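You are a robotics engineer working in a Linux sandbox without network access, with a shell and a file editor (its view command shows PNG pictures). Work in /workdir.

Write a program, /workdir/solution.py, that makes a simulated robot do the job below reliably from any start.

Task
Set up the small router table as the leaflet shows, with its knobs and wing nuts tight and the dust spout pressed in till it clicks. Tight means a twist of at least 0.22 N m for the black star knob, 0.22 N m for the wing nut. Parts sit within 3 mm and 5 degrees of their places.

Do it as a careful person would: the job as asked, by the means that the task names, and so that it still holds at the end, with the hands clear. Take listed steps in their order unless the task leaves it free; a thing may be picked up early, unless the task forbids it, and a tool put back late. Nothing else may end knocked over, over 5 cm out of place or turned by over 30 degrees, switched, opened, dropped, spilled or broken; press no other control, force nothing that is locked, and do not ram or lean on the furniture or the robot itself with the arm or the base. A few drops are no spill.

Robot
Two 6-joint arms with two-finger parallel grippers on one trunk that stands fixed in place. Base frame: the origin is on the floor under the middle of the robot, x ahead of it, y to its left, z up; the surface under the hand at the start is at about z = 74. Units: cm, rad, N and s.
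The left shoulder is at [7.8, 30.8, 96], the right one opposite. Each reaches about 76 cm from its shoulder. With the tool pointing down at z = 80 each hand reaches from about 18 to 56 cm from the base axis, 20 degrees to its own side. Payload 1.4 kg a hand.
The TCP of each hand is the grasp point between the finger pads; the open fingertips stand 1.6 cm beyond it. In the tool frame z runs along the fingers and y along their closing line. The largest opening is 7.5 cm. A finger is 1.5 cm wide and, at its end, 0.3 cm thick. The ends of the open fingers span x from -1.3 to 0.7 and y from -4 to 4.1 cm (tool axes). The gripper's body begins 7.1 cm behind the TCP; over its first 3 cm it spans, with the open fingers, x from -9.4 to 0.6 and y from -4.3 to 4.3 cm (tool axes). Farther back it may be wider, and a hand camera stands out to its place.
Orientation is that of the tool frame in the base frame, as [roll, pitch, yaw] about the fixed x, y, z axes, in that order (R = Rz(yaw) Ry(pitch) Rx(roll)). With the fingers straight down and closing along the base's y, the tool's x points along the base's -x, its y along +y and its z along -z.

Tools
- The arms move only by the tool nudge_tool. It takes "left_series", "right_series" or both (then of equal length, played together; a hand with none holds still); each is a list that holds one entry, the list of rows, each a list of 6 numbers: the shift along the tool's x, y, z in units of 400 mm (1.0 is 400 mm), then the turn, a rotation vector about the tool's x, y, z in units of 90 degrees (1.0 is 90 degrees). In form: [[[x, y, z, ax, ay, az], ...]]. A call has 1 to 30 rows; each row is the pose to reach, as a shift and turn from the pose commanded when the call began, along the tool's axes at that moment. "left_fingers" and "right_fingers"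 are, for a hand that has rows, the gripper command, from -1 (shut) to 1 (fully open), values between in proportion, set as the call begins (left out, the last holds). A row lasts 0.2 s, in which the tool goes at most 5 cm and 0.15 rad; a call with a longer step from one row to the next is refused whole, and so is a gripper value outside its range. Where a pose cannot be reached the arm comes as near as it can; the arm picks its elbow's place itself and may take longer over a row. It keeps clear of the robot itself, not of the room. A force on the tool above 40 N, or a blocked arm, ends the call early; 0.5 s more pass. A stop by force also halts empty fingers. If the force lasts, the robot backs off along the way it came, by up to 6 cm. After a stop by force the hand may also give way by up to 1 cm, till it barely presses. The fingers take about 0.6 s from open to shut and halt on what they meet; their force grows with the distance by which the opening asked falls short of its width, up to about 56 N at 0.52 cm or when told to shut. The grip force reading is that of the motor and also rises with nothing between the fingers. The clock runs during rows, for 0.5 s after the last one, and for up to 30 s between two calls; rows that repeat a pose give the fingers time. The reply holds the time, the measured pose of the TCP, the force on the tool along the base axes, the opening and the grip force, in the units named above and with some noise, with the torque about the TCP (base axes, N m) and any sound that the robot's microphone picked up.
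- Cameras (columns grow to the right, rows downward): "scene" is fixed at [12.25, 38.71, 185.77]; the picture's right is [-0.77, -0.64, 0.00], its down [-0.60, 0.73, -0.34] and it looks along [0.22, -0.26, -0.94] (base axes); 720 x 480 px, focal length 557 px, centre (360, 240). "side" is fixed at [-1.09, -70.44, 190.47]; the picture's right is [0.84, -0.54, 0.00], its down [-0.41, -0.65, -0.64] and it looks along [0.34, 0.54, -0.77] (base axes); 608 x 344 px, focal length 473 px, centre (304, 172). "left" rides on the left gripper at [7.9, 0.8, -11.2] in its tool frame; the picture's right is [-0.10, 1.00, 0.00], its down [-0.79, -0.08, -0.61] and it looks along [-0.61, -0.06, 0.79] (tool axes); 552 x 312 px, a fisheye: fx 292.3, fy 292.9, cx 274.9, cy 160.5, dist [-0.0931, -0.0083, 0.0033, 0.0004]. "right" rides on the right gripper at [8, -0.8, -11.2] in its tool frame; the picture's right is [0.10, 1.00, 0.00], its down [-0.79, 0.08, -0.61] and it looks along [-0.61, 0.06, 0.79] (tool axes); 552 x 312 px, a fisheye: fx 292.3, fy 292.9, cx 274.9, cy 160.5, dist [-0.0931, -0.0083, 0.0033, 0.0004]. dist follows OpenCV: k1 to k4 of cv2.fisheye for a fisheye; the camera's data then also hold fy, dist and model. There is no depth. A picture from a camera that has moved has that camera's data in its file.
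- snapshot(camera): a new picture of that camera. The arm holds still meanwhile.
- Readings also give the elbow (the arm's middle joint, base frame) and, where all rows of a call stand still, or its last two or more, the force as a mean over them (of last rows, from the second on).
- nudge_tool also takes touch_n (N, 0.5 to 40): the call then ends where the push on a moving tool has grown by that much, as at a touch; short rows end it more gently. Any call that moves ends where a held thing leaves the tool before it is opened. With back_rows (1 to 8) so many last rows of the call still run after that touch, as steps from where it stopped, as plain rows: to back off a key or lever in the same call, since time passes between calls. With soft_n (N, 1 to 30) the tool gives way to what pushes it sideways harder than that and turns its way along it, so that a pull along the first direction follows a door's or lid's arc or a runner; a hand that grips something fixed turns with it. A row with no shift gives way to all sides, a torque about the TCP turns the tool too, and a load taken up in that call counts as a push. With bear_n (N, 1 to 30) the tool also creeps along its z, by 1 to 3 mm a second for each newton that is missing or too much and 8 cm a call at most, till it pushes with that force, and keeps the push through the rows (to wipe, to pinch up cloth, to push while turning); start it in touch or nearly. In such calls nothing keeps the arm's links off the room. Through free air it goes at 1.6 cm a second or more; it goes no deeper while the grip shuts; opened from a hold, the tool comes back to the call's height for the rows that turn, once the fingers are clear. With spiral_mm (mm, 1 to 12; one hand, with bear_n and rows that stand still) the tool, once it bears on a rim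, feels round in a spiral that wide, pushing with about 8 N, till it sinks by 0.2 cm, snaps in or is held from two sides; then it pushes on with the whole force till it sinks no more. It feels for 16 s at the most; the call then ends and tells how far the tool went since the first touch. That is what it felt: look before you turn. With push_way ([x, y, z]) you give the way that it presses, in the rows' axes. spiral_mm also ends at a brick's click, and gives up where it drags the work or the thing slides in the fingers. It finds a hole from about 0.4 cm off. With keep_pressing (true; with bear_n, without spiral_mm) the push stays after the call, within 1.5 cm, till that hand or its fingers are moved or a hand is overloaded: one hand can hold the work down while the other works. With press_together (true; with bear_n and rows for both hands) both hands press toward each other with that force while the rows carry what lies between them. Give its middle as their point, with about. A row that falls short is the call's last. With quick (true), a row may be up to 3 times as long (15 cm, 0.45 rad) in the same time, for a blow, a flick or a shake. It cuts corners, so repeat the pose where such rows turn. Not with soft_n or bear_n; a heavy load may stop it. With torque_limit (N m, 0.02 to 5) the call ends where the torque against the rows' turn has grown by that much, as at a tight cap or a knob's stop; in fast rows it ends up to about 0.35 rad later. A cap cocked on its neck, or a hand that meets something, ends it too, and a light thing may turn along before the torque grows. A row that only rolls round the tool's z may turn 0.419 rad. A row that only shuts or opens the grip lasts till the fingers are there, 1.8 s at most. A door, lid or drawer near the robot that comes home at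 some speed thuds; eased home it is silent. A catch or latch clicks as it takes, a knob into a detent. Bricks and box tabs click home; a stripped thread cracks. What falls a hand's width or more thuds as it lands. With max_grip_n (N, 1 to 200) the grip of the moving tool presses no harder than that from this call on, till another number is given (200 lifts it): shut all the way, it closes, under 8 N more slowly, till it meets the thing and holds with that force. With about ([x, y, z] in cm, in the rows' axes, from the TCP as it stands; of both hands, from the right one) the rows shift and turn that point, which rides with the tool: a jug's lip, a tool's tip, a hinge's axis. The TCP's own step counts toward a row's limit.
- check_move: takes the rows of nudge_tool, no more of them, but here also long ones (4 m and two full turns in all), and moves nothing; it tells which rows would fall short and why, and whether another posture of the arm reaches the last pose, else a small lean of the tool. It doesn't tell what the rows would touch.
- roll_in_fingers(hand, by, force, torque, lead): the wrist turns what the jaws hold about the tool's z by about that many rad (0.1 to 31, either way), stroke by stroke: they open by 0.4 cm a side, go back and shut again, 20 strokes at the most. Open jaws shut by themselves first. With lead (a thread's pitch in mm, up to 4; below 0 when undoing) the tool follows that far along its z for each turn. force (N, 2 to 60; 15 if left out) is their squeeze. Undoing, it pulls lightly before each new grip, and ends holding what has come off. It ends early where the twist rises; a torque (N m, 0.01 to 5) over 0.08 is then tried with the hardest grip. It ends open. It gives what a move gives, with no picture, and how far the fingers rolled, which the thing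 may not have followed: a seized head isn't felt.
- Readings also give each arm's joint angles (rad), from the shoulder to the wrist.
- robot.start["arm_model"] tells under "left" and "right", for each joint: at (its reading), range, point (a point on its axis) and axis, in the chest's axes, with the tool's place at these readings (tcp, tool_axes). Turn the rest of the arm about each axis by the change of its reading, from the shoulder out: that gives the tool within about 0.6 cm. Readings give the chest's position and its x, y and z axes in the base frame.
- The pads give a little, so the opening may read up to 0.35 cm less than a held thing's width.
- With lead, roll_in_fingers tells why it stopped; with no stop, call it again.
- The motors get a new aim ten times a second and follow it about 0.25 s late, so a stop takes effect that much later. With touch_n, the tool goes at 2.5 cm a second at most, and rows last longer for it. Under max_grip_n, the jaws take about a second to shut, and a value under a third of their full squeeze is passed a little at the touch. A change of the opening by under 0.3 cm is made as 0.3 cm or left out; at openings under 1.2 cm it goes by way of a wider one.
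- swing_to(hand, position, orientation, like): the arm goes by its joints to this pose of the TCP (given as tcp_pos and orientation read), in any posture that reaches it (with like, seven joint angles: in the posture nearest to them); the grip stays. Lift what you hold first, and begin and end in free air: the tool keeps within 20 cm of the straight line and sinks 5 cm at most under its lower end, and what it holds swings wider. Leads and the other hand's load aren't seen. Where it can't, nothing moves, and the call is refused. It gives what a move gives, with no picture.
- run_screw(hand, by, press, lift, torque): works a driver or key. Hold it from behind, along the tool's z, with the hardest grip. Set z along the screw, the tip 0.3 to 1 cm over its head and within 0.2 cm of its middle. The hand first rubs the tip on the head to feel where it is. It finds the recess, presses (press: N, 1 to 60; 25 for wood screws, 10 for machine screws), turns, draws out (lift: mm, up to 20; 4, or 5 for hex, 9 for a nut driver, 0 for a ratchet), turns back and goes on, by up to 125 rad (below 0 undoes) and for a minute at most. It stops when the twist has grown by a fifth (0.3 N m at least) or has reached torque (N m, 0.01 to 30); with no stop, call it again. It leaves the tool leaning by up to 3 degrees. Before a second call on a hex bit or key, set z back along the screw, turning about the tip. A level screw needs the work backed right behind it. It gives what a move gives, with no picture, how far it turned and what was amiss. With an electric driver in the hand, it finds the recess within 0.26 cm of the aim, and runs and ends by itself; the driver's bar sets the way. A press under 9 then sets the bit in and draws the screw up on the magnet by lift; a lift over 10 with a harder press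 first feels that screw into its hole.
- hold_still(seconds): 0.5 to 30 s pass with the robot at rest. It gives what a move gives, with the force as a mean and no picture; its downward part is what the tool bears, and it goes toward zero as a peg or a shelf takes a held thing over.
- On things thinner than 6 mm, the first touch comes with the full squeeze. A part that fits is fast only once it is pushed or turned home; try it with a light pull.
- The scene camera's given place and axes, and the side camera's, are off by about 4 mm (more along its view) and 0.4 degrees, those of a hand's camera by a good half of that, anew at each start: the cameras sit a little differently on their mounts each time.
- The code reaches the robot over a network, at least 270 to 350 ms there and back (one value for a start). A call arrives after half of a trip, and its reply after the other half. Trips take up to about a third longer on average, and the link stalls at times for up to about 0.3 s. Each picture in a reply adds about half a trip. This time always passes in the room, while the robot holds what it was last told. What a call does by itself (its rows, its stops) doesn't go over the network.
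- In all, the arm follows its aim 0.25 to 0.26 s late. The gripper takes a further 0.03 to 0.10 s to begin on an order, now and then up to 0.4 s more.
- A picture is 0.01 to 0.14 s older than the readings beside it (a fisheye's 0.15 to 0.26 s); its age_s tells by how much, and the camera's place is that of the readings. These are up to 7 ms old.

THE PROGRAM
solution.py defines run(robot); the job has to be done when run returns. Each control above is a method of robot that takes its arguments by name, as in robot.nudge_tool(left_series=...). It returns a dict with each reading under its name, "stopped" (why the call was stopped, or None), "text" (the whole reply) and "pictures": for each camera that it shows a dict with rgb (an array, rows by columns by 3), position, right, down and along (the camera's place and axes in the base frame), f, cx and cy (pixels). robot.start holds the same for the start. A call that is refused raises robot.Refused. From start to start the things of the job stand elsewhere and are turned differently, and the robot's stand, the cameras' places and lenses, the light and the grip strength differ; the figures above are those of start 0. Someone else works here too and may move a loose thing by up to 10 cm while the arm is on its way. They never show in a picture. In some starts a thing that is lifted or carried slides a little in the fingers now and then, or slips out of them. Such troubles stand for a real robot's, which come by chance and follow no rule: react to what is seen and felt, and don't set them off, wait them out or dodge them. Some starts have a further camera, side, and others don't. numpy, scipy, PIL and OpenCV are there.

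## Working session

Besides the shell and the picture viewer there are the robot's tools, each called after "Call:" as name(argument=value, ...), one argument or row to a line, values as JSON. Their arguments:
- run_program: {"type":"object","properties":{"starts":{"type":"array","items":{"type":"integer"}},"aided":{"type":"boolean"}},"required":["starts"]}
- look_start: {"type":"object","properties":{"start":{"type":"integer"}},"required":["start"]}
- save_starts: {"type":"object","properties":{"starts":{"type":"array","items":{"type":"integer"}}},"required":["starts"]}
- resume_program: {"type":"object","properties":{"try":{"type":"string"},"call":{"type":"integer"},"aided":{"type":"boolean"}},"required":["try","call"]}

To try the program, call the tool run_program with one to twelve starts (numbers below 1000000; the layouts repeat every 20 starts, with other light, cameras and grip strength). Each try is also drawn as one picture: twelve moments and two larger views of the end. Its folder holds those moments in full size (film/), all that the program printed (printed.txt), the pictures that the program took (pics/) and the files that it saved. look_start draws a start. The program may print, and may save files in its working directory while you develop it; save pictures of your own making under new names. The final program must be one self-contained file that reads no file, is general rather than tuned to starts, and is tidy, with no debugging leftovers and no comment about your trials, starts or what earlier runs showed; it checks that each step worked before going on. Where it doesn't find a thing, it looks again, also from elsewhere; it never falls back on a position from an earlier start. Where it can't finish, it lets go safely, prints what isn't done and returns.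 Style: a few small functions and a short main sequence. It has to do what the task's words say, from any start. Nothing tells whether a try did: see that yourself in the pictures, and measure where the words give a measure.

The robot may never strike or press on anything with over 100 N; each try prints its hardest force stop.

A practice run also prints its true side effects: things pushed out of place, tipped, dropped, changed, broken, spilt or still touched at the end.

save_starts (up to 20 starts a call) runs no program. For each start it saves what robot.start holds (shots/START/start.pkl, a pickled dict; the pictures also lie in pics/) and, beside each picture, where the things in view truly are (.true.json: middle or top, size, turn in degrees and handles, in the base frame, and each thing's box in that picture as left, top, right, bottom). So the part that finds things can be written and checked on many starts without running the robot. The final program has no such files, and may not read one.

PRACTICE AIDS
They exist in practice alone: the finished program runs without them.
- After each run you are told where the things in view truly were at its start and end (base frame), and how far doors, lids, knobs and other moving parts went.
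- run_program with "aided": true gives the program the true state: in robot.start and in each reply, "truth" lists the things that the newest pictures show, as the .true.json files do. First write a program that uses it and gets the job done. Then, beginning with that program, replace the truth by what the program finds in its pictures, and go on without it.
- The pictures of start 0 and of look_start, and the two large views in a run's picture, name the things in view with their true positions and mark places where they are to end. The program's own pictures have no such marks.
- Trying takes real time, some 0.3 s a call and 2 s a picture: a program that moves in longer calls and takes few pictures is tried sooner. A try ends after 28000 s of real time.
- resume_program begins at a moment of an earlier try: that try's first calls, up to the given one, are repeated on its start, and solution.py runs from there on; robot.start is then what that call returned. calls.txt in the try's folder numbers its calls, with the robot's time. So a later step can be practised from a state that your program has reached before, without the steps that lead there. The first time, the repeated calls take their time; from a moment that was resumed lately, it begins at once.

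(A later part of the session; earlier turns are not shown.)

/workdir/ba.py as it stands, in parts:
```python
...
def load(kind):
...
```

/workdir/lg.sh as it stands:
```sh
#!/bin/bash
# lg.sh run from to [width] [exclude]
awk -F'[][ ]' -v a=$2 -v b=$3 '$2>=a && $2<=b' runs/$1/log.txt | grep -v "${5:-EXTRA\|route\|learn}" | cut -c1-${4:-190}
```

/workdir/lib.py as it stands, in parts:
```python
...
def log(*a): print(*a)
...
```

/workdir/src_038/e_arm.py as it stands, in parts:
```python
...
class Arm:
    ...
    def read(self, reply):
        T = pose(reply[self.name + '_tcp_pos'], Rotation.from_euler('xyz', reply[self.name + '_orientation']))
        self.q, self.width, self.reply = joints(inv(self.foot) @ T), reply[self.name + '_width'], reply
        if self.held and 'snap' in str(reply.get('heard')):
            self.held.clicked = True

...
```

```bash
cd /workdir; for d in runs/038*; do echo "== $d"; grep -h "TROUBLE\|HALT\|END\|STOP\|dragged\|left on\|GAVE" $d/log.txt | cut -c1-200; done
```

```text
== runs/038_start60
[910 2390] END real 2557 cpu 96
== runs/038_start62
[96 254] TROUBLE the right hand does not get where it should
[223 598] dragged [0. 8. 0.] [-0.08  8.74 -0.05]
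[231 643] dragged [0. 8. 0.] [-0.01  8.68 -0.02]
[240 689] dragged [-3.06  7.39  0.  ] [-3.29  6.43  0.02]
[964 2545] END real 2768 cpu 190
== runs/038_start63
[501 1297] dragged [-7.85 -1.56  0.  ] [-8.21 -1.8  -0.02]
[929 2421] END real 2567 cpu 103
== runs/038_start64
[906 2316] END real 2462 cpu 90
== runs/038_start66
[392 1074] dragged [-4.16 -2.78  0.  ] [-2.4  -3.23  0.71]
[560 1424] dragged [-7.85 -1.56  0.  ] [-8.26 -1.49 -0.03]
[569 1454] dragged [-5.66 -5.66  0.  ] [-5.54 -4.99 -0.04]
[772 2000] dragged [-6.  0.  0.] [-6.86  0.12 -0.07]
[783 2038] dragged [-7.85 -1.56  0.  ] [-8.01 -1.54 -0.1 ]
[862 2240] TROUBLE the nut does not get tight
[873 2272] left on nut 0.45 [ -0.28  -0.37   5.47  -0.06   0.14 122.11] TRUE [-0.99  0.38  4.  ] tilt 0 yaw -49.0
[886 2303] STOP {'stopped': 'stopped in row 16 (left hand): the force on the tool passed its limit at 49 N (the readings are from after the stop); the commanded pose is now the measured one', 'stops s
[887 2305] TROUBLE the left arm was stopped
[890 2309] STOP {'left hand out of reach, approached as far as the arm can': "row 1 (row 1: the arm can't take that pose from this posture; short by 3.0 cm and 0.087 rad)", 'stops so far': '1, the har
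[901 2343] left on nut 0.51 [ -0.25   0.2    3.87   0.19   0.26 149.86] TRUE [-1.7  -1.17  4.  ] tilt 0 yaw 158.0
[911 2367] STOP {'stopped': 'stopped in row 19 (left hand): the force on the tool passed its limit at 40 N (the readings are from after the stop); the commanded pose is now the measured one', 'stops s
[912 2368] TROUBLE the left arm was stopped
[923 2402] left on nut 0.49 [ -0.56  -0.25   1.33  -0.01   0.04 151.  ] TRUE [-1.7  -1.17  4.  ] tilt 0 yaw 158.0
[934 2427] STOP {'stopped': 'stopped in row 1 (left hand): the force on the tool passed its limit at 42 N (the readings are from after the stop); the commanded pose is now the measured one', 'stops so
[936 2430] TROUBLE the nut does not get tight
[947 2463] left on nut 0.44 [ -0.19   0.28   3.75  -0.21   0.33 173.78] TRUE [-1.07 -0.3   4.  ] tilt 0 yaw -177.0
[965 2507] TROUBLE the nut does not get tight
[969 2514] STOP {'left hand out of reach, approached as far as the arm can': "row 1 (row 1: the arm can't take that pose from this posture; short by 0.0 cm and 0.052 rad)", 'stops so far': '3, the har
[972 2519] STOP {'stopped': 'stopped in row 8 (left hand): the arm was blocked; the commanded pose is now the measured one', 'stops so far': '4, the hardest at 49 N', 'stopped in row 8 (left hand)': '
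[981 2547] left on nut 0.51 [ -0.77  -0.54   0.74  -0.32  -0.34 144.04] TRUE [-1.07  0.7   4.  ] tilt 0 yaw 147.0
[992 2571] STOP {'stopped': 'stopped in row 1 (left hand): the force on the tool passed its limit at 42 N (the readings are from after the stop); the commanded pose is now the measured one', 'stops so
[994 2575] STOP {'stopped': 'stopped in row 2 (left hand): the arm was blocked; the commanded pose is now the measured one', 'stops so far': '6, the hardest at 49 N', 'stopped in row 2 (left hand)': '
[995 2576] TROUBLE the left arm was stopped
[1000 2589] STOP {'stopped': 'stopped in row 22 (left hand): the arm was blocked; the commanded pose is now the measured one', 'stops so far': '7, the hardest at 49 N', 'stopped in row 22 (left hand)'
[1001 2590] TROUBLE the left arm was stopped
[1009 2612] left on nut 0.53 [-0.48 -0.31  1.74  0.04 -0.19 33.09] TRUE [-1.07  0.7   4.  ] tilt 0 yaw -147.0
[1009 2612] TROUBLE there is no free way for the left arm
[1009 2612] HALT troubles
[1009 2612] END real 2841 cpu 142
== runs/038_start67
[904 2256] END real 2528 cpu 91
== runs/038_start68
[162 470] dragged [-5.66 -5.66  0.  ] [-6.33 -6.79  0.04]
[314 898] TROUBLE the knob is not where it was
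[545 1523] dragged [-8.  0.  0.] [-6.79  0.18  0.04]
[555 1559] dragged [-7.85 -1.56  0.  ] [-8.88 -1.87 -0.04]
[564 1589] dragged [-8.  0.  0.] [-7.77 -0.57 -0.08]
[781 2121] TROUBLE the fingers missed the nut
[1033 2764] END real 2791 cpu 154
== runs/038_start70
[344 961] dragged [-4.62 -1.91  0.  ] [-6.16 -7.16 -0.41]
[353 993] dragged [-1.91  4.62  0.  ] [-4.76  4.45  0.32]
[446 1212] dragged [-5.66 -5.66  0.  ] [-5.24 -5.44 -0.01]
[625 1700] dragged [-4.44 -6.65  0.  ] [-4.47 -7.47  0.  ]
[882 2340] END real 2525 cpu 116
== runs/038_start71
[367 1021] dragged [-3.92  0.78  0.  ] [-1.78  3.14  0.56]
[378 1073] dragged [-6.65 -4.44  0.  ] [-3.74 -1.58 -0.73]
[464 1258] dragged [-4.44 -6.65  0.  ] [-4.69 -6.92 -0.03]
[473 1286] dragged [-4.44 -6.65  0.  ] [-3.68 -7.24 -0.12]
[846 2250] END real 2373 cpu 112
== runs/038_start72
[617 1635] dragged [-0. -8.  0.] [ 1.01 -0.6  -0.05]
[628 1688] dragged [-3.33  2.22  0.  ] [-0.85  1.23  0.51]
[643 1768] dragged [-5.88  1.17  0.  ] [-5.8   1.5  -0.44]
[656 1829] dragged [-3.06 -7.39  0.  ] [-2.49 -8.21  0.06]
[878 2429] END real 2571 cpu 122
== runs/038_start76
[527 1373] TROUBLE the nut is not where it was
[709 1891] dragged [-7.39 -3.06  0.  ] [-7.55 -3.02  0.02]
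[923 2425] END real 2494 cpu 109
== runs/038_start77
[635 1604] dragged [-7.85 -1.56  0.  ] [-8.06 -1.32  0.04]
[645 1637] dragged [-7.39 -3.06  0.  ] [-6.75 -2.37 -0.1 ]
[696 1762] TROUBLE the left hand does not get where it should
[714 1813] STOP {'stopped': 'stopped in row 20 (right hand): the held thing left the tool; the commanded pose is now the measured one', 'stopped in row 20 (right hand)': 'the held thing left the tool;
[715 1814] TROUBLE the right arm was stopped
[1130 2863] END real 2934 cpu 126
```

```bash
cd /workdir && grep -n "guard" runs/038_start68/log.txt | tail -30 | cut -c1-260; echo; grep -v "follow\|route\|learn\|EXTRA" runs/038_start68/log.txt | tail -42 | cut -c1-240
```

```text
8:[6 15]    noted guard [ 42.89 -26.19  75.3 ] 0.85 [0.89 0.93] [ 5.9  -4.85 -0.  ] tilt 20.8/21 yaw -102.8/-104.0
204:[126 331]    noted guard [ 42.89 -26.18  75.3 ] 0.84 [0.89 0.93] [ 5.89 -4.82 -0.  ] tilt 20.8/21 yaw -102.9/-104.0
231:[138 379]    noted guard [ 42.4  -26.26  75.32] 0.79 [0.94 0.77] [ 0.98 -5.62  0.18] tilt 20.3/21 yaw -103.6/-104.0
236:[140 387]    noted guard [ 42.95 -26.14  75.27] 0.77 [0.89 0.81] [ 6.49 -4.38 -0.26] tilt 20.0/21 yaw -103.3/-104.0
250:[146 406]    noted guard [ 42.52 -26.19  75.33] 0.86 [0.93 0.89] [ 2.24 -4.9   0.31] tilt 19.6/21 yaw -103.4/-104.0
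485:[321 916]    noted guard [ 42.89 -26.19  75.3 ] 0.84 [0.89 0.91] [ 5.91 -4.89  0.  ] tilt 20.8/21 yaw -102.8/-104.0
1073:[788 2140]    noted guard [ 42.89 -26.19  75.3 ] 0.84 [0.89 0.92] [ 5.88 -4.91  0.01] tilt 20.8/21 yaw -102.9/-104.0
1218:[926 2507] examine guard [ 42.89 -26.19  75.3 ]
1223:[931 2527]    noted guard [ 42.72 -26.25  75.25] 0.81 [0.89 0.87] [ 4.2  -5.49 -0.47] tilt 20.2/21 yaw -103.6/-104.0
1224:[931 2527] plan guard [ 42.72 -26.25] 211 cost 5.3 right first 0.5 to [ 38.25 -10.1 ] 0.5 lean 23.0 23.0
1227:[933 2535] part guard share 0.8 moved [ 3.34  0.07  0.41  0.13 -0.22  0.69] truth [ 7.46 -5.54 -0.08] tilt 20.4/21 yaw -102.9/-104.0
1230:[935 2537] part guard share 0.8 moved [-1.93  0.65 -0.35 -0.09  0.1  -0.5 ] truth [ 5.58 -4.82 -0.4 ] tilt 21.1/21 yaw -103.4/-104.0
1233:[937 2541] grip guard 1.32 F [-1.8, -1.0, 1.0] M [0.01, 0.02, 0.07] w 1.32 lag [  3.  19. -16. -16.  21.  11.]
1235:[939 2543] held guard share 0.79 moved [ 0.31 -0.9   0.71 -0.06 -0.22  0.26] truth [ 6.7  -6.42  2.65] tilt 21.0/21 yaw -104.2/-104.0 w 1.32
1238:[941 2549] held guard share 0.68 moved [ 0.78  0.05 -0.22 -0.22  2.21 -0.3 ] truth [ 2.85 -6.38 -0.53] tilt 21.0/21 yaw -158.0/-158.0 w 1.3
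1242:[945 2557] examine guard [38.07 -9.41 75.29]
1245:[947 2562]    noted guard [38.11 -9.15 75.24] 0.79 [0.92 0.79] [ 3.12 -5.47 -0.64] tilt 20.6/21 yaw -157.6/-157.0
1246:[947 2562] plan guard [38.11 -9.15] 211 cost 2.7 left first 0.7 to goal 0.5 lean 23.0 10.0
1251:[952 2586] part guard share 0.92 moved [-0.42  0.05 -0.56 -0.47 -0.07  0.21] truth [ 2.66 -5.29 -1.25] tilt 21.0/21 yaw -157.3/-157.0
1254:[954 2589] part guard share 0.95 moved [ 0.05 -0.33 -0.26 -0.1   0.19  0.07] truth [ 2.75 -5.62 -1.45] tilt 21.2/21 yaw -157.3/-157.0
1257:[956 2593] grip guard 1.3 F [-1.7, 2.7, 1.6] M [0.07, 0.1, -0.04] w 1.3 lag [ -3.  25. -19. -14. -17.  -7.]
1259:[958 2595] held guard share 0.85 moved [ 0.29 -0.43  0.29 -0.27 -0.08 -0.42] truth [ 4.91 -4.39 -0.38] tilt 21.6/22 yaw -156.7/-157.0 w 1.3
1266:[961 2602] held guard share 0.55 moved [ -4.61   1.85   5.78   0.59 -13.84   0.29] truth [ 6.88  2.4  10.55] tilt 14.5/30 yaw -93.6/-93.0 w 1.3
1270:[963 2607] held guard share 0.65 moved [ -5.65  -0.38   5.79  -1.03 -13.62  -0.77] truth [ 4.64 -2.83  5.17] tilt 13.4/15 yaw -92.3/-93.0 w 1.3
1274:[967 2616] peck guard 0 [-8.98  3.39  7.21 21.6  35.64  1.39] F [-2.4, -0.1, 2.3] M [0.1, 0.04, 0.14] w 1.3 lag [ -0.  23.  20. -64. -26.  17.] TRUE [-8.5   5.97  2.  ] tilt 3 yaw 0.0 aim [0. 0.] drift [0. 0.]
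1292:[980 2638] check guard 0.63 [ 1.87  0.86 -0.38 -0.08 -0.18  0.03] TRUE [-20.5    6.97 -41.  ] tilt 21 yaw 1.0
1293:[981 2638] DONE guard TRUE [-20.5    6.97 -41.  ] tilt 21 yaw 1.0

[961 2602] held guard share 0.55 moved [ -4.61   1.85   5.78   0.59 -13.84   0.29] truth [ 6.88  2.4  10.55] tilt 14.5/30 yaw -93.6/-93.0 w 1.3
[963 2607] table left share 0.83 sd [0.18 0.53 0.52 4.72 3.74 3.19]
[963 2607] held guard share 0.65 moved [ -5.65  -0.38   5.79  -1.03 -13.62  -0.77] truth [ 4.64 -2.83  5.17] tilt 13.4/15 yaw -92.3/-93.0 w 1.3
[967 2616] peck guard 0 [-8.98  3.39  7.21 21.6  35.64  1.39] F [-2.4, -0.1, 2.3] M [0.1, 0.04, 0.14] w 1.3 lag [ -0.  23.  20. -64. -26.  17.] TRUE [-8.5   5.97  2.  ] tilt 3 yaw 0.0 aim [0. 0.] drift [0. 0.]
[968 2618] press 0 [-7.95  6.48  7.81 23.76 23.17  3.78] F [3.8, -2.7, 2.6] M [0.19, 0.11, 0.1] w 1.3 lag [  8. -31.  18. -70.   4.  16.]
[969 2620] press 4 [-8.81  5.16  4.78 25.14 28.73  1.72] F [-0.8, -2.5, 10.7] M [0.24, 0.0, 0.06] w 1.3 lag [  4.  53.  27. -87.  58.  17.]
[970 2623] press 8 [-8.7   5.08  4.23 23.15 29.78  1.74] F [-5.3, 0.9, 12.7] M [0.18, -0.07, 0.08] w 1.3 lag [  10.   71.   16. -106.   88.   16.]
[974 2629] press 2 [-8.47  5.6   5.25 27.12 28.68  2.4 ] F [-1.2, -0.3, 7.4] M [0.1, 0.02, 0.07] w 1.3 lag [ 10.  42.  26. -80.  44.  18.]
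[975 2631] press 6 [-8.72  5.43  4.4  25.14 29.7   2.73] F [-3.2, -0.4, 12.6] M [0.04, -0.03, 0.0] w 1.3 lag [ 10.  61.  33. -98.  74.  17.]
[976 2633] press 12 [-8.72  4.88  3.13 23.16 29.76  2.73] F [-4.6, 1.6, 15.6] M [0.05, -0.11, 0.07] w 1.3 lag [  10.   88.   24. -124.  119.   17.]
[980 2638] table left share 0.88 sd [0.23 0.38 0.59 5.21 4.09 2.89]
[980 2638] check guard 0.63 [ 1.87  0.86 -0.38 -0.08 -0.18  0.03] TRUE [-20.5    6.97 -41.  ] tilt 21 yaw 1.0
[981 2638] DONE guard TRUE [-20.5    6.97 -41.  ] tilt 21 yaw 1.0
[981 2638] STATE 11
[981 2638] examine block [ 50.26 -10.32  76.4 ]
[986 2660]    noted block [ 50.58 -10.05  76.38] 0.9 [0.91 0.99] [ 7.84 -1.54 -0.24] tilt 0.0/0 yaw 164.2/164.0
[986 2660]    noted rack [ 58.91 -13.28  74.69] 0.66 [0.86 0.67] None
[986 2660] plan block [ 50.58 -10.05] 531 cost 3.8 right first 0.0 to [38.  -4.5] 0.0 lean 10.0 10.0
[988 2668] part block share 0.9 moved [-1.81 -0.74 -0.42 -0.06 -0.15  0.4 ] truth [ 5.99 -2.26 -0.66] tilt 0.2/0 yaw 164.6/164.0
[990 2670] part block share 0.83 moved [-0.48 -0.83 -0.55 -0.12 -0.03  0.07] truth [ 5.5  -3.02 -1.17] tilt 0.1/0 yaw 164.7/164.0
[992 2674] grip block 2.71 F [-1.5, -1.7, 4.5] M [0.05, 0.04, 0.07] w 2.71 lag [ 10.  33.   7. -14.  19.  14.]
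[994 2676] held block share 0.93 moved [-2.09 -0.59  2.9  -0.4  -0.92  0.  ] truth [ 7.36 -3.94 -0.39] tilt 0.9/0 yaw 164.7/164.0 w 2.71
[997 2685] held block share 0.8 moved [-0.21  0.09  0.1  -0.03 -0.4   0.05] truth [ 3.   -5.1  -3.23] tilt 0.4/1 yaw 45.0/45.0 w 2.71
[1001 2693] examine block [38.03 -4.38 76.4 ]
[1003 2697]    noted block [37.87 -4.17 76.34] 0.76 [0.83 0.88] [ 2.72 -6.68 -0.63] tilt 0.2/0 yaw 44.7/45.0
[1003 2697] plan block [37.87 -4.17] 531 cost 2.3 left first 0.0 to goal 0.8 lean 15.0 15.0
[1008 2720] part block share 0.91 moved [ 1.16  0.7  -0.37 -0.37 -0.48  0.2 ] truth [ 3.73 -5.87 -0.99] tilt 0.6/0 yaw 44.9/45.0
[1010 2722] part block share 0.91 moved [-0.15  0.29 -0.34 -0.36 -0.51 -0.12] truth [ 3.39 -5.41 -1.31] tilt 0.6/0 yaw 44.7/45.0
[1012 2726] grip block 2.71 F [-2.9, 3.7, 0.5] M [0.06, -0.04, 0.04] w 2.71 lag [ -3.  24. -15. -23.  23.  13.]
[1014 2728] held block share 0.73 moved [-0.8  -0.07 -0.07  0.06 -1.04 -0.02] truth [ 5.27 -6.22  0.35] tilt 1.3/0 yaw 44.8/45.0 w 2.71
[1014 2728] STATE held
[1017 2736] table left share 0.79 sd [0.42 0.38 0.35 3.17 6.18 4.54]
[1017 2736] held block share 0.98 moved [ 0.7   0.05 -0.81  0.03  1.79  0.  ] truth [ 4.   -3.11 -0.08] tilt 2.0/1 yaw 86.6/87.0 w 2.71
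[1019 2739] table left share 0.77 sd [0.44 0.39 0.35 3.17 6.53 4.46]
[1019 2739] held block share 0.94 moved [-0.23  0.04  0.37 -0.06 -0.05 -0.  ] truth [ 4.63 -4.32 -0.6 ] tilt 0.1/1 yaw 86.7/87.0 w 2.71
[1023 2745] peck block 0 [-2.39 -0.34 10.5   1.18  0.41  4.57] F [-1.1, 0.4, 7.9] M [-0.05, 0.22, -0.01] w 2.71 lag [ -2.  40.  15. -33.   1.  18.] TRUE [-3.8  -0.93 12.  ] tilt 1 yaw 1.0 aim [0. 0.] drift [0. 0.]
[1026 2749] peck block 1 [-1.02 -0.1   5.05  1.24  4.39  2.42] F [0.9, -0.2, 2.0] M [-0.01, 0.05, 0.02] w 2.71 lag [  3.  25.  12. -19.   0.   3.] TRUE [-1.8   0.07  5.  ] tilt 1 yaw 1.0 aim [0. 0.] drift [-0.72 -0.1 ]
[1027 2751] press 0 [-1.43  0.96  0.05 -1.07  4.62 -0.13] F [0.1, -0.5, 3.9] M [0.04, 0.16, 0.09] w 2.71 lag [  5.  26.  17. -26.  19.  10.]
[1031 2756] table left share 0.79 sd [0.48 0.39 0.41 3.29 6.09 4.45]
[1031 2756] check block 0.97 [-0.98 -0.09 -0.21 -0.11 -0.18 -0.04] TRUE [-1.8   0.07  0.  ] tilt 0 yaw 1.0
[1032 2756] DONE block TRUE [-1.8   0.07  0.  ] tilt 0 yaw 1.0
[1033 2764] END real 2791 cpu 154
```

```bash
cd /workdir && grep -h "haul\|plan\|DONE" runs/038_start66/log.txt | cut -c1-200; ./lg.sh 038_start66 790 890 230 "follow|route|learn|EXTRA|table left"
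```

```text
[34 99] plan fence [49.05 41.09] 9 cost 1.5 left first 0.0 to goal 0.0 lean 10.0 10.0
[39 122] plan fence [48.97 41.26] 9 cost 1.5 left first 0.0 to goal 0.0 lean 10.0 10.0
[66 177] DONE fence TRUE [-0.51 -0.08 -0.  ] tilt 0 yaw 0.0
[70 193] plan washer [ 34.98 -17.2 ] 16 cost 3.7 left first 0.1 to goal 2.2 lean 21.0 21.0
[97 251] DONE washer TRUE [ 0.41  0.26 -0.  ] tilt 0 yaw -42.0
[101 270] plan washer [ 53.46 -31.55] 16 cost 5.2 right first 0.0 to [ 39. -13.] 0.0 lean 11.0 10.0
[117 304] plan washer [ 39.03 -13.11] 16 cost 3.7 left first 0.0 to goal 2.2 lean 21.0 21.0
[143 363] DONE washer TRUE [-0.43  0.23 -0.  ] tilt 0 yaw 127.0
[143 363] haul [ 3.5  -7.68  1.4 ] [-5.91  1.04  0.  ] cost 2.4 far [0. 0. 0. 0. 0. 0. 1. 0. 0.] yaw 5.0 edge 1.4 []
[148 379] hauled [ 1.46 10.46  1.15 24.14 -4.76 26.76] F [12.4, 1.3, -0.2] M [-0.51, 0.41, -0.05] w 0.53 lag [-22. -24.  42. 132.  13. -19.]
[157 404] plan knob [ 45.64 -10.07] 44 cost 3.4 right first 0.0 to [ 39. -13.] 0.0 lean 8.0 15.0
[173 437] plan knob [ 38.72 -12.99] 44 cost 1.9 left first 0.0 to goal 0.4 lean 21.0 21.0
[263 700] DONE knob TRUE [-1.59 -1.1   0.  ] tilt 0 yaw 121.6
[268 718] plan knob [ 43.   -22.36] 44 cost 3.4 right first 0.0 to [ 39. -13.] 0.0 lean 10.0 10.0
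[284 754] plan knob [ 38.77 -12.97] 44 cost 1.9 left first 0.0 to goal 0.4 lean 21.0 21.0
[381 1030] DONE knob TRUE [-0.08 -0.74  0.  ] tilt 0 yaw 120.5
[384 1041] plan spout NONE [73.53 43.83 75.93] take [inf inf] goal 2.0901654624737364e-05 237
[384 1041] plan spout NONE [73.53 43.83 75.93] take [inf inf] goal 2.0901654624737364e-05 237
[384 1041] plan spout NONE [73.53 43.83 75.93] take [inf inf] goal 2.0901654624737364e-05 237
[384 1041] plan spout NONE [73.53 43.83 75.93] take [inf inf] goal 2.0901654624737364e-05 237
[384 1041] plan spout NONE [73.53 43.83 75.93] take [inf inf] goal 2.0901654624737364e-05 240
[392 1074] plan spout [70.99 40.52] 237 cost 5.0 left first 1.8 to [46.5 39.5] 0.3 lean 41.0 41.0
[411 1123] plan spout [46.79 39.53] 237 cost 1.5 left first 0.0 to goal 0.0 lean 10.0 10.0
[450 1192] DONE spout TRUE [ 0.18 -0.42  0.  ] tilt 0 yaw 156.0
[450 1192] haul [-3.5  -7.68  1.4 ] [-1.97  0.35  0.  ] cost 4.6 far [0. 0. 0. 0. 0. 0.] yaw -0.0 edge -1.1 []
[455 1206] hauled [ 12.25  -5.11   0.81 -22.63 -50.21  -1.66] F [13.7, -3.0, -0.7] M [-0.09, 0.3, 0.04] w 0.53 lag [-15. -32.  43. 189.  12. -17.]
[460 1214] haul [-3.5  -7.68  1.4 ] [-1.97  0.35  0.  ] cost 4.6 far [0. 0. 0. 0. 0. 0.] yaw -0.0 edge -1.2 []
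[465 1225] hauled [ 13.89  -5.72   3.26 -28.97 -53.7   -3.08] F [14.1, -3.1, -0.1] M [-0.16, 0.31, -0.06] w 0.5 lag [-17. -33.  50. 186. -10. -33.]
[470 1234] haul [-3.5  -7.68  1.4 ] [-1.97  0.35  0.  ] cost 4.6 far [0. 0. 0. 0. 0. 0.] yaw -0.0 edge -1.2 []
[475 1244] hauled [ 12.36  -5.21   2.16 -22.17 -50.91  -1.92] F [14.7, -3.6, -0.6] M [-0.09, 0.3, 0.08] w 0.53 lag [-14. -32.  43. 187.  12.  -3.]
[480 1253] haul [-3.5  -7.68  1.4 ] [-1.97  0.35  0.  ] cost 4.6 far [0. 0. 0. 0. 0. 0.] yaw -0.0 edge -1.2 []
[485 1264] hauled [ 12.86  -6.37   2.   -26.18 -49.74  -4.46] F [14.8, -3.1, -0.6] M [-0.01, 0.32, -0.09] w 0.5 lag [-15. -37.  47. 188.  -8. -32.]
[490 1272] haul [-3.5  -7.68  1.4 ] [-1.97  0.35  0.  ] cost 4.7 far [0. 0. 0. 0. 0. 0.] yaw -0.0 edge -1.2 []
[495 1284] hauled [ 12.63  -5.6    1.98 -21.68 -47.02  -4.24] F [14.4, -3.5, -0.5] M [-0.06, 0.34, -0.06] w 0.5 lag [-15. -38.  52. 181.  -5. -33.]
[500 1292] haul [-3.5  -7.68  1.4 ] [-1.97  0.35  0.  ] cost 4.7 far [0. 0. 0. 0. 0. 0.] yaw -0.0 edge -1.2 []
[505 1304] hauled [ 13.41  -6.19   1.73 -25.02 -50.75  -1.14] F [15.0, -3.0, -0.9] M [-0.12, 0.35, -0.03] w 0.5 lag [-14. -37.  51. 189.  -6. -28.]
[512 1319] plan riser [45.43 53.81] 80 cost 3.5 left first 0.0 to goal 2.0 lean 16.0 15.0
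[548 1380] DONE riser TRUE [0.17 0.72 0.  ] tilt 0 yaw 0.0
[550 1387] plan featherboard NONE [66.51 59.2  74.7 ] take [inf inf] goal 0.7934973118567294 160
[550 1387] plan featherboard NONE [66.51 59.2  74.7 ] take [inf inf] goal 0.7934973118567294 190
[550 1387] plan featherboard NONE [66.51 59.2  74.7 ] take [inf inf] goal 0.7934973118567294 190
[550 1387] plan featherboard NONE [66.51 59.2  74.7 ] take [inf inf] goal 0.7934973118567294 196
[550 1387] plan featherboard NONE [66.51 59.2  74.7 ] take [inf inf] goal 0.14369731185670934 209
[560 1424] plan featherboard NONE [58.18 57.66 74.67] take [inf inf] goal 0.79365917978391 160
[560 1424] plan featherboard NONE [58.18 57.66 74.67] take [inf inf] goal 0.79365917978391 190
[560 1424] plan featherboard NONE [58.18 57.66 74.67] take [inf inf] goal 0.79365917978391 190
[560 1424] plan featherboard NONE [58.18 57.66 74.67] take [inf inf] goal 0.79365917978391 196
[560 1424] plan featherboard NONE [58.18 57.66 74.67] take [inf inf] goal 0.14385917978388982 209
[569 1454] plan featherboard [52.71 52.52] 160 cost 2.3 left first 0.0 to goal 0.8 lean 16.0 15.0
[595 1499] DONE featherboard TRUE [-0.14 -0.58  0.  ] tilt 0 yaw 0.0
[600 1519] plan nut [37.34 -5.93] 450 cost 4.5 right first 0.5 to [38.8  -7.92] 0.5 lean 28.0 50.0
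[617 1557] plan nut [38.16 -7.33] 450 cost 2.2 left first 0.3 to goal 0.5 lean 21.0 21.0
[758 1936] DONE nut TRUE [-0.96  0.62  0.  ] tilt 0 yaw 3.2
[763 1958] plan nut NONE [64.44 -6.65 74.64] take [inf inf] goal 0.5759894361486148 447
[763 1958] plan nut NONE [64.44 -6.65 74.64] take [inf inf] goal 0.5759894361486148 447
[763 1958] plan nut NONE [64.44 -6.65 74.64] take [inf inf] goal 0.5759894361486148 447
[763 1958] plan nut NONE [64.44 -6.65 74.64] take [inf inf] goal 0.49588394356725285 450
[772 2000] plan nut NONE [57.5  -6.42 74.59] take [inf inf] goal 0.5759894361486148 447
[772 2000] plan nut NONE [57.5  -6.42 74.59] take [inf inf] goal 0.5759894361486148 447
[772 2000] plan nut NONE [57.5  -6.42 74.59] take [inf inf] goal 0.5759894361486148 447
[772 2000] plan nut [57.5  -6.42] 450 cost 11.8 left first 4.0 to [38.58 -2.  ] 1.9 lean 47.0 46.0
[783 2038] plan nut [49.56 -7.75] 447 cost 6.2 right first 0.0 to [40.   -8.42] 0.1 lean 21.0 3.0
[799 2072] plan nut [38.84 -8.27] 447 cost 4.7 right first 0.5 to [38.8  -7.92] 0.6 lean 29.0 50.0
[817 2124] plan nut [38.5  -7.44] 447 cost 2.7 left first 0.2 to goal 1.0 lean 26.0 26.0
[790 2055]    follow right 4 miss [ 1.35  1.72  1.46  3.46  1.55 -0.74]
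[791 2055] held nut share 0.35 moved [ 0.01  0.04 -0.11  0.04 -0.22 -0.09] truth [ 9.84  8.49 -0.91] tilt 114.2/113 yaw -77.9/-79.0 w 3.47
[791 2055] route right [37.99 -8.22 79.13] len 29.0 gap [3.01 2.51] 2.9
[792 2059]    follow right 11 miss [-2.68  0.68 -2.35 -8.5   6.31  3.51]
[793 2059] held nut share 0.44 moved [-0.45  0.03 -0.07 -0.04  0.47  0.09] truth [ 6.97  6.31 -1.03] tilt 89.4/89 yaw -112.4/-114.0 w 3.47
[794 2062]    follow right 4 miss [ 1.83 -1.86 -2.34 -0.17  2.82 -7.03]
[795 2064]    follow right 3 miss [-0.34 -1.15  1.25  1.63  2.14 -4.31]
[797 2067]    follow right 6 miss [ 2.26  0.72  1.92  3.88 -9.59 -0.11]
[797 2067] examine nut [38.96 -8.11 74.62]
[797 2067] route right [40.93 -9.76 79.67] len 44.0 gap [1.38 3.44] 1.3
[798 2072]    follow right 16 miss [ 1.09 -0.48 -0.13  3.14  0.88 -3.6 ]
[799 2072]    noted nut [38.84 -8.27 74.67] 0.7 [0.86 0.74] [ 6.23  4.4  -0.31] tilt 90.7/90 yaw -117.0/-114.0
[799 2072] plan nut [38.84 -8.27] 447 cost 4.7 right first 0.5 to [38.8  -7.92] 0.6 lean 29.0 50.0
[799 2072] route right [35.26 -6.48 79.41] len 98.0 gap [3.03 1.97] 2.2
[801 2087]    follow right 34 miss [ 1.97  5.08  1.03 14.25 -3.78  4.44]
[802 2087] part nut share 0.75 moved [ 1.35  0.27  0.24 -0.05 -0.    3.62] truth [ 7.28  4.04 -0.07] tilt 90.7/90 yaw -113.3/-114.0
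[802 2087] learn right 0.2 [  0.     0.     0.86 -30.25   0.04   0.  ]
[803 2090]    follow right 5 miss [-1.07 -0.89 -1.41 -2.96 -2.34  2.66]
[804 2090] part nut share 0.65 moved [ 0.78 -0.21  0.07 -0.04 -0.02  1.84] truth [ 7.94  3.56 -0.17] tilt 90.0/90 yaw -111.5/-114.0
[804 2090] learn right 0.0 [ 0.    0.    0.64 -0.72 -0.38  0.  ]
[805 2093]    follow right 6 miss [ -3.56  -2.96   1.58 -10.61   7.21  -6.59]
[806 2095] grip nut 3.47 F [-1.5, -0.4, 6.3] M [-0.1, 0.14, -0.06] w 3.47 lag [ -9.  28.   9. -23. -25. -12.]
[807 2097]    follow right 4 miss [-0.41  1.51  0.05  0.83  3.47 -0.09]
[808 2097] held nut share 0.69 moved [ 1.29 -0.28  0.47  0.03  0.06 -0.08] truth [ 8.1   4.7  -0.27] tilt 89.9/90 yaw -111.2/-113.0 w 3.47
[808 2097] route right [36.32 -7.36 79.42] len 93.0 gap [2.26 1.75] 1.6
[810 2109]    follow right 32 miss [-0.77 -1.34 -0.97 -4.68  5.8   3.25]
[811 2109] held nut share 0.77 moved [-0.13  0.05  0.74 -0.01 -1.13  0.  ] truth [8.5  3.44 0.07] tilt 10.5/12 yaw 67.7/66.0 w 3.47
[812 2111]    follow right 4 miss [ 0.86  0.85  1.24 -0.78 -3.47  1.92]
[813 2113]    follow right 4 miss [0.39 1.12 1.65 1.63 0.54 3.55]
[815 2118]    follow right 6 miss [ 0.98  2.24  0.18  8.   -2.67  1.15]
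[815 2118] examine nut [39.04 -7.88 75.19]
[815 2118] route right [40.87 -9.42 80.1 ] len 79.0 gap [1.02 3.14] 0.9
[816 2124]    follow right 28 miss [-0.2  -0.26 -0.47  0.29 -4.03  3.97]
[817 2124]    noted nut [38.5  -7.44 75.11] 0.44 [0.76 0.4 ] [6.97 5.63 0.23] tilt 0.0/0 yaw 67.1/66.0
[817 2124] plan nut [38.5  -7.44] 447 cost 2.7 left first 0.2 to goal 1.0 lean 26.0 26.0
[817 2124] route right [ 10.65 -56.94 101.97] len 94.0 gap [3.52 4.  ] 3.6
[819 2136]    follow right 33 miss [-1.08  0.56  2.07 -3.78  0.31  5.58]
[819 2136] route left [35.   -9.1  81.37] len 124.0 gap [4.   0.76] 1.3
[821 2149]    follow left 43 miss [-0.34  0.95  0.55 -4.13  1.35  1.29]
[822 2149] part nut share 0.46 moved [-0.69  0.23 -0.07  0.04 -0.03 -0.1 ] truth [6.28 5.85 0.16] tilt 0.1/0 yaw 67.0/66.0
[822 2149] learn left 0.0 [ 0.    0.    0.16  0.45 -1.23 -0.  ]
[823 2151]    follow left 3 miss [-0.28  0.84 -0.86  1.7  -2.75  1.18]
[824 2151] part nut share 0.47 moved [ 1.09  2.36 -0.1  -0.02 -0.05  0.25] truth [7.36 8.21 0.06] tilt 0.1/0 yaw 67.2/66.0
[824 2151] learn left 0.0 [ 0.    0.    0.06 -0.41 -0.84 -0.  ]
[825 2154]    follow left 5 miss [ 0.82  1.08  1.01  3.49 -1.07 -1.75]
[826 2156] grip nut 3.5 F [-3.7, 2.4, 1.0] M [0.07, 0.04, 0.04] w 3.5 lag [  5.  25. -14. -30.  19.  11.]
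[827 2158]    follow left 4 miss [  3.53  -3.3    4.38 -15.95 -12.39   2.23]
[828 2158] held nut share 0.46 moved [-0.49 -0.14 -0.17 -0.04  0.09  0.01] truth [6.74 6.11 0.88] tilt 1.0/1 yaw 67.3/67.0 w 3.5
[828 2158] STATE held
[828 2158] route left [53.73 13.15 89.74] len 64.0 gap [1.13 1.34] 1.7
[830 2168]    follow left 23 miss [-0.48 -0.42 -1.74  1.87 -2.58 -2.63]
[831 2169]    follow left 2 miss [-0.53 -0.41  0.66  0.65  2.24 -0.39]
[832 2169] table left share 0.83 sd [0.45 0.75 0.47 3.37 2.66 3.52]
[832 2169] learn left 2.5 [ 0.43  1.27 -0.34  0.84 -8.19  3.41]
[832 2169] held nut share 0.38 moved [ 0.11 -0.26  0.05  0.07 -0.11 -0.06] truth [ 8.19  6.45 -0.51] tilt 0.0/1 yaw 103.3/103.0 w 3.5
[833 2172]    follow left 2 miss [-1.73 -0.76 -2.    0.69  6.35 -0.51]
[834 2172] table left share 0.83 sd [0.56 0.97 0.52 4.05 2.75 4.08]
[834 2172] learn left 3.1 [ 0.19  0.17  0.63  0.88 -8.97  1.82]
[834 2172] held nut share 0.46 moved [-0.45  0.49 -0.04  0.06  0.13 -0.04] truth [8.45 7.44 1.47] tilt 0.1/6 yaw 103.5/103.0 w 3.5
[835 2174]    follow left 2 miss [-1.01 -0.9  -0.55 -0.09  3.41 -3.14]
[836 2175]    follow left 2 miss [-1.28  0.37 -2.42 -0.38  3.93 -1.67]
[837 2178]    follow left 5 miss [-1.07 -1.73  4.73 -1.61  1.23 -1.12]
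[838 2178] peck nut 0 [-1.1  -1.77  3.72 -1.61  1.23 -1.12] F [-1.2, -0.3, 6.2] M [0.05, 0.22, -0.02] w 3.5 lag [  2.  28.  30. -45. -19. -14.] TRUE [-0.7  -0.17  5.  ] tilt 0 yaw 0.0 aim [0. 0.] drift [0. 0.]
[839 2181]    follow left 7 miss [-1.76  0.65  3.84 -5.44  0.98 16.32]
[840 2182]    follow left 1 miss [ -0.81  -1.18   0.36  -1.67   3.94 -12.26]
[841 2184]    follow left 4 miss [ 0.46  0.85 -6.08  1.16 -3.04  2.68]
[841 2184] pull 0.1915144465719152 F [0.2, -0.2, -9.5] M [-0.11, -0.13, -0.03] w 3.5 lag [ -1. -44. -34.  42.   2.  -0.]
[842 2186]    follow left 4 miss [-0.27 -0.12 -7.7   1.54 -2.95  0.09]
[842 2186] pull 0.22973487609618815 F [-0.7, -0.7, -9.6] M [0.01, -0.26, 0.02] w 3.5 lag [  1. -45. -41.  49.  21.  -1.]
[843 2187]    follow left 2 miss [ 0.43  1.81  0.17  1.04 -0.26  3.22]
[844 2189]    follow left 2 miss [-2.63  0.07 -0.13 -3.55  7.86 -2.04]
[845 2190]    follow left 1 miss [ 0.42 -0.6   0.42 -0.53 -2.57 -1.12]
[847 2196]    follow left 14 miss [ 1.02 -0.44  0.16  3.08 -5.32 -2.21]
[850 2206]    follow left 26 miss [  8.88  -4.96   4.05 -20.77 -31.67  68.69]
[850 2206] screw 3.03 4.57 [  9.7   -5.39   4.1  -20.77 -31.67  68.69] F [-21.8, 2.4, -0.3] M [-0.23, -1.23, 0.07] w 1.3 lag [  8.  56. -56.  98. -33.  92.]
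[851 2207]    follow left 1 miss [ 2.02 -0.29 -2.46  2.08  3.72 10.38]
[854 2216]    follow left 27 miss [ 0.53 -0.02  1.09  1.65 -6.51  1.54]
[857 2227]    follow left 27 miss [ 13.42  -2.67   2.05 -17.09 -52.62  63.1 ]
[857 2227] screw 3.05 4.11 [ 14.62  -3.03   2.08 -17.09 -52.62  63.1 ] F [-26.7, 5.5, 2.7] M [-0.16, -0.74, -0.06] w 1.33 lag [  4.  61. -73. 124. -24.  82.]
[858 2228]    follow left 1 miss [  8.09  -1.26   1.73  -5.83 -22.57   4.66]
[861 2238]    follow left 27 miss [-0.56  0.01  0.13  1.87 -5.03 -6.18]
[862 2240] TROUBLE the nut does not get tight
[865 2244]    follow left 6 miss [-0.53  0.15 -1.21  0.64 -6.46 -0.08]
[866 2246] route left [ 10.65  56.96 101.97] len 112.0 gap [1.62 4.  ] 2.4
[868 2255]    follow left 39 miss [ 0.78  0.65  0.81  5.62 -0.28 -0.58]
[869 2255] table seen scene 0.9 [ 1.69 -0.39  0.06  0.   -0.    0.  ]
[869 2255]    noted guard [ 40.66 -33.12  75.3 ] 0.77 [0.87 0.83] [ 8.6   9.84 -0.04] tilt 20.9/21 yaw 67.1/66.0
[869 2255]    noted rack [ 58.8  -17.65  74.6 ] 0.75 [0.91 0.75] None
[869 2255]    noted block [ 65.49 -18.39  75.9 ] 0.72 [0.87 0.75] [7.58 7.78 0.85] tilt 46.0/46 yaw -39.1/-38.0
[870 2255] table seen side 0.87 [ 0.04  0.22  0.21 -0.    0.   -0.  ]
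[870 2255] route left [53.74 11.81 93.14] len 100.0 gap [4.   2.97] 3.4
[872 2272]    follow left 35 miss [ 0.46  1.14  0.78 -2.32 -6.8   4.06]
[873 2272] table left share 0.95 sd [0.35 0.4  0.71 4.89 4.34 3.33]
[873 2272] learn left 1.2 [ 1.39 -1.38 -0.54 -1.48  0.44 -1.1 ]
[873 2272] left on nut 0.45 [ -0.28  -0.37   5.47  -0.06   0.14 122.11] TRUE [-0.99  0.38  4.  ] tilt 0 yaw -49.0
[873 2272] route left [54.33 14.64 92.09] len 33.0 gap [3.1  2.64] 2.8
[874 2278]    follow left 12 miss [ 0.63  0.92  0.47 -1.26 -3.58  0.75]
[875 2278] part nut share 0.45 moved [-1.35  2.62 -0.64 -1.57  3.62  2.59] truth [8.66 7.59 0.8 ] tilt 3.9/0 yaw -130.8/55.0
[875 2278] learn left 0.6 [  0.     0.   110.83 -29.48  61.3   -0.  ]
[876 2280]    follow left 3 miss [-0.16  0.38  0.77 -0.02 -2.14  2.34]
[877 2280] part nut share 0.55 moved [-2.16 -2.25 -0.06 -3.43  2.25  2.85] truth [6.91 6.01 0.72] tilt 4.1/0 yaw -128.0/55.0
[877 2280] learn left 0.6 [  0.     0.   110.74 -61.09  37.98  -0.  ]
[878 2283]    follow left 5 miss [-0.41  0.95 -1.98  1.66  5.81  0.04]
[879 2285] grip nut 3.5 F [-2.4, 0.9, 2.8] M [-0.05, 0.0, -0.05] w 3.5 lag [ -8.  20.  20. -30. -16. -14.]
[880 2287]    follow left 3 miss [-2.22  1.38  0.66  4.01  7.84  1.78]
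[881 2288]    follow left 1 miss [-0.46  0.63  0.34  2.93  3.03 -0.49]
[883 2294]    follow left 14 miss [ 0.59 -1.74 -0.66 -0.41 -9.26 -7.33]
[886 2303] EXTRA {'stopped': 'stopped in row 16 (left hand): the force on the tool passed its limit at 49 N (the readings are from after the stop); the commanded pose is now the measured one', 'stopped in row 16 (left hand)': 'the
[886 2303] STOP {'stopped': 'stopped in row 16 (left hand): the force on the tool passed its limit at 49 N (the readings are from after the stop); the commanded pose is now the measured one', 'stops so far': '1, the hardest at 49 
[887 2305] TROUBLE the left arm was stopped
[890 2309] EXTRA {'left hand out of reach, approached as far as the arm can': "row 1 (row 1: the arm can't take that pose from this posture; short by 3.0 cm and 0.087 rad)"}
[890 2309] STOP {'left hand out of reach, approached as far as the arm can': "row 1 (row 1: the arm can't take that pose from this posture; short by 3.0 cm and 0.087 rad)", 'stops so far': '1, the hardest at 49 N'} F [0.3, -0.1, 0
```

```bash
cd /workdir && ls runs/038_start66/pics | grep scene | head; cat sv.py | head -30; python3 - <<'E'
exec(open('lib.py').read())
L=pickle.load(open('runs/038_start66/log.pkl','rb'))
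last=None
for s in L['shots']:
    t=s['truth'].get('table')
    if t:
        k=(t[0]['centre'],t[0]['yaw'])
        if k!=last: print(s['call'],k)
        last=k
E
```

```text
000_scene.json
000_scene.png
007_scene.json
007_scene.png
1010_scene.json
1010_scene.png
1044_scene.json
1044_scene.png
1072_scene.json
1072_scene.png
exec(open('lib.py').read())
run=sys.argv[1]; D,files=load_run(run); ims=[]; import os
for call in map(int,sys.argv[2:]):
    S=[s for s in D['shots'] if s['call']==call]
    v=View(picture(files[call])); items=[]
    for s in S:
        v.T=s['cam']; v.free=np.unpackbits(s['free'])[:v.free.size].reshape(v.free.shape)>0
        b=SHAPES[s['name']]
        if s.get('body'): b=Body(1); b.__dict__.update(s['body'])
        if s['T'] is not None: items.append((b,s['T'],inv(s['cam'])@s['T']))
    items=[(b,v.T@rel) for b,T,rel in items]
    im=overlay(v,items if not os.environ.get('RAW') else [],float(os.environ.get('S',1.5)),gamma=float(os.environ.get('G',.8))); cv2.putText(im,str(call),(5,20),0,.7,(0,255,255),2); ims.append(im)
grid(ims,int(os.environ.get('N',2)),'view/sv.png')
5 ([50.3, 14.7, 79.6], 91.0)
153 ([45.9, 15.5, 79.6], 103.0)
268 ([45.9, 15.6, 79.6], 103.0)
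384 ([45.8, 15.6, 79.6], 103.0)
672 ([45.9, 15.6, 79.6], 103.0)
834 ([45.9, 15.7, 79.6], 103.0)
869 ([47.7, 15.3, 79.6], 104.0)
897 ([50.4, 14.8, 79.6], 103.0)
943 ([50.7, 14.9, 79.6], 101.0)
977 ([50.6, 14.9, 79.6], 101.0)
1005 ([50.7, 14.9, 79.6], 101.0)
```

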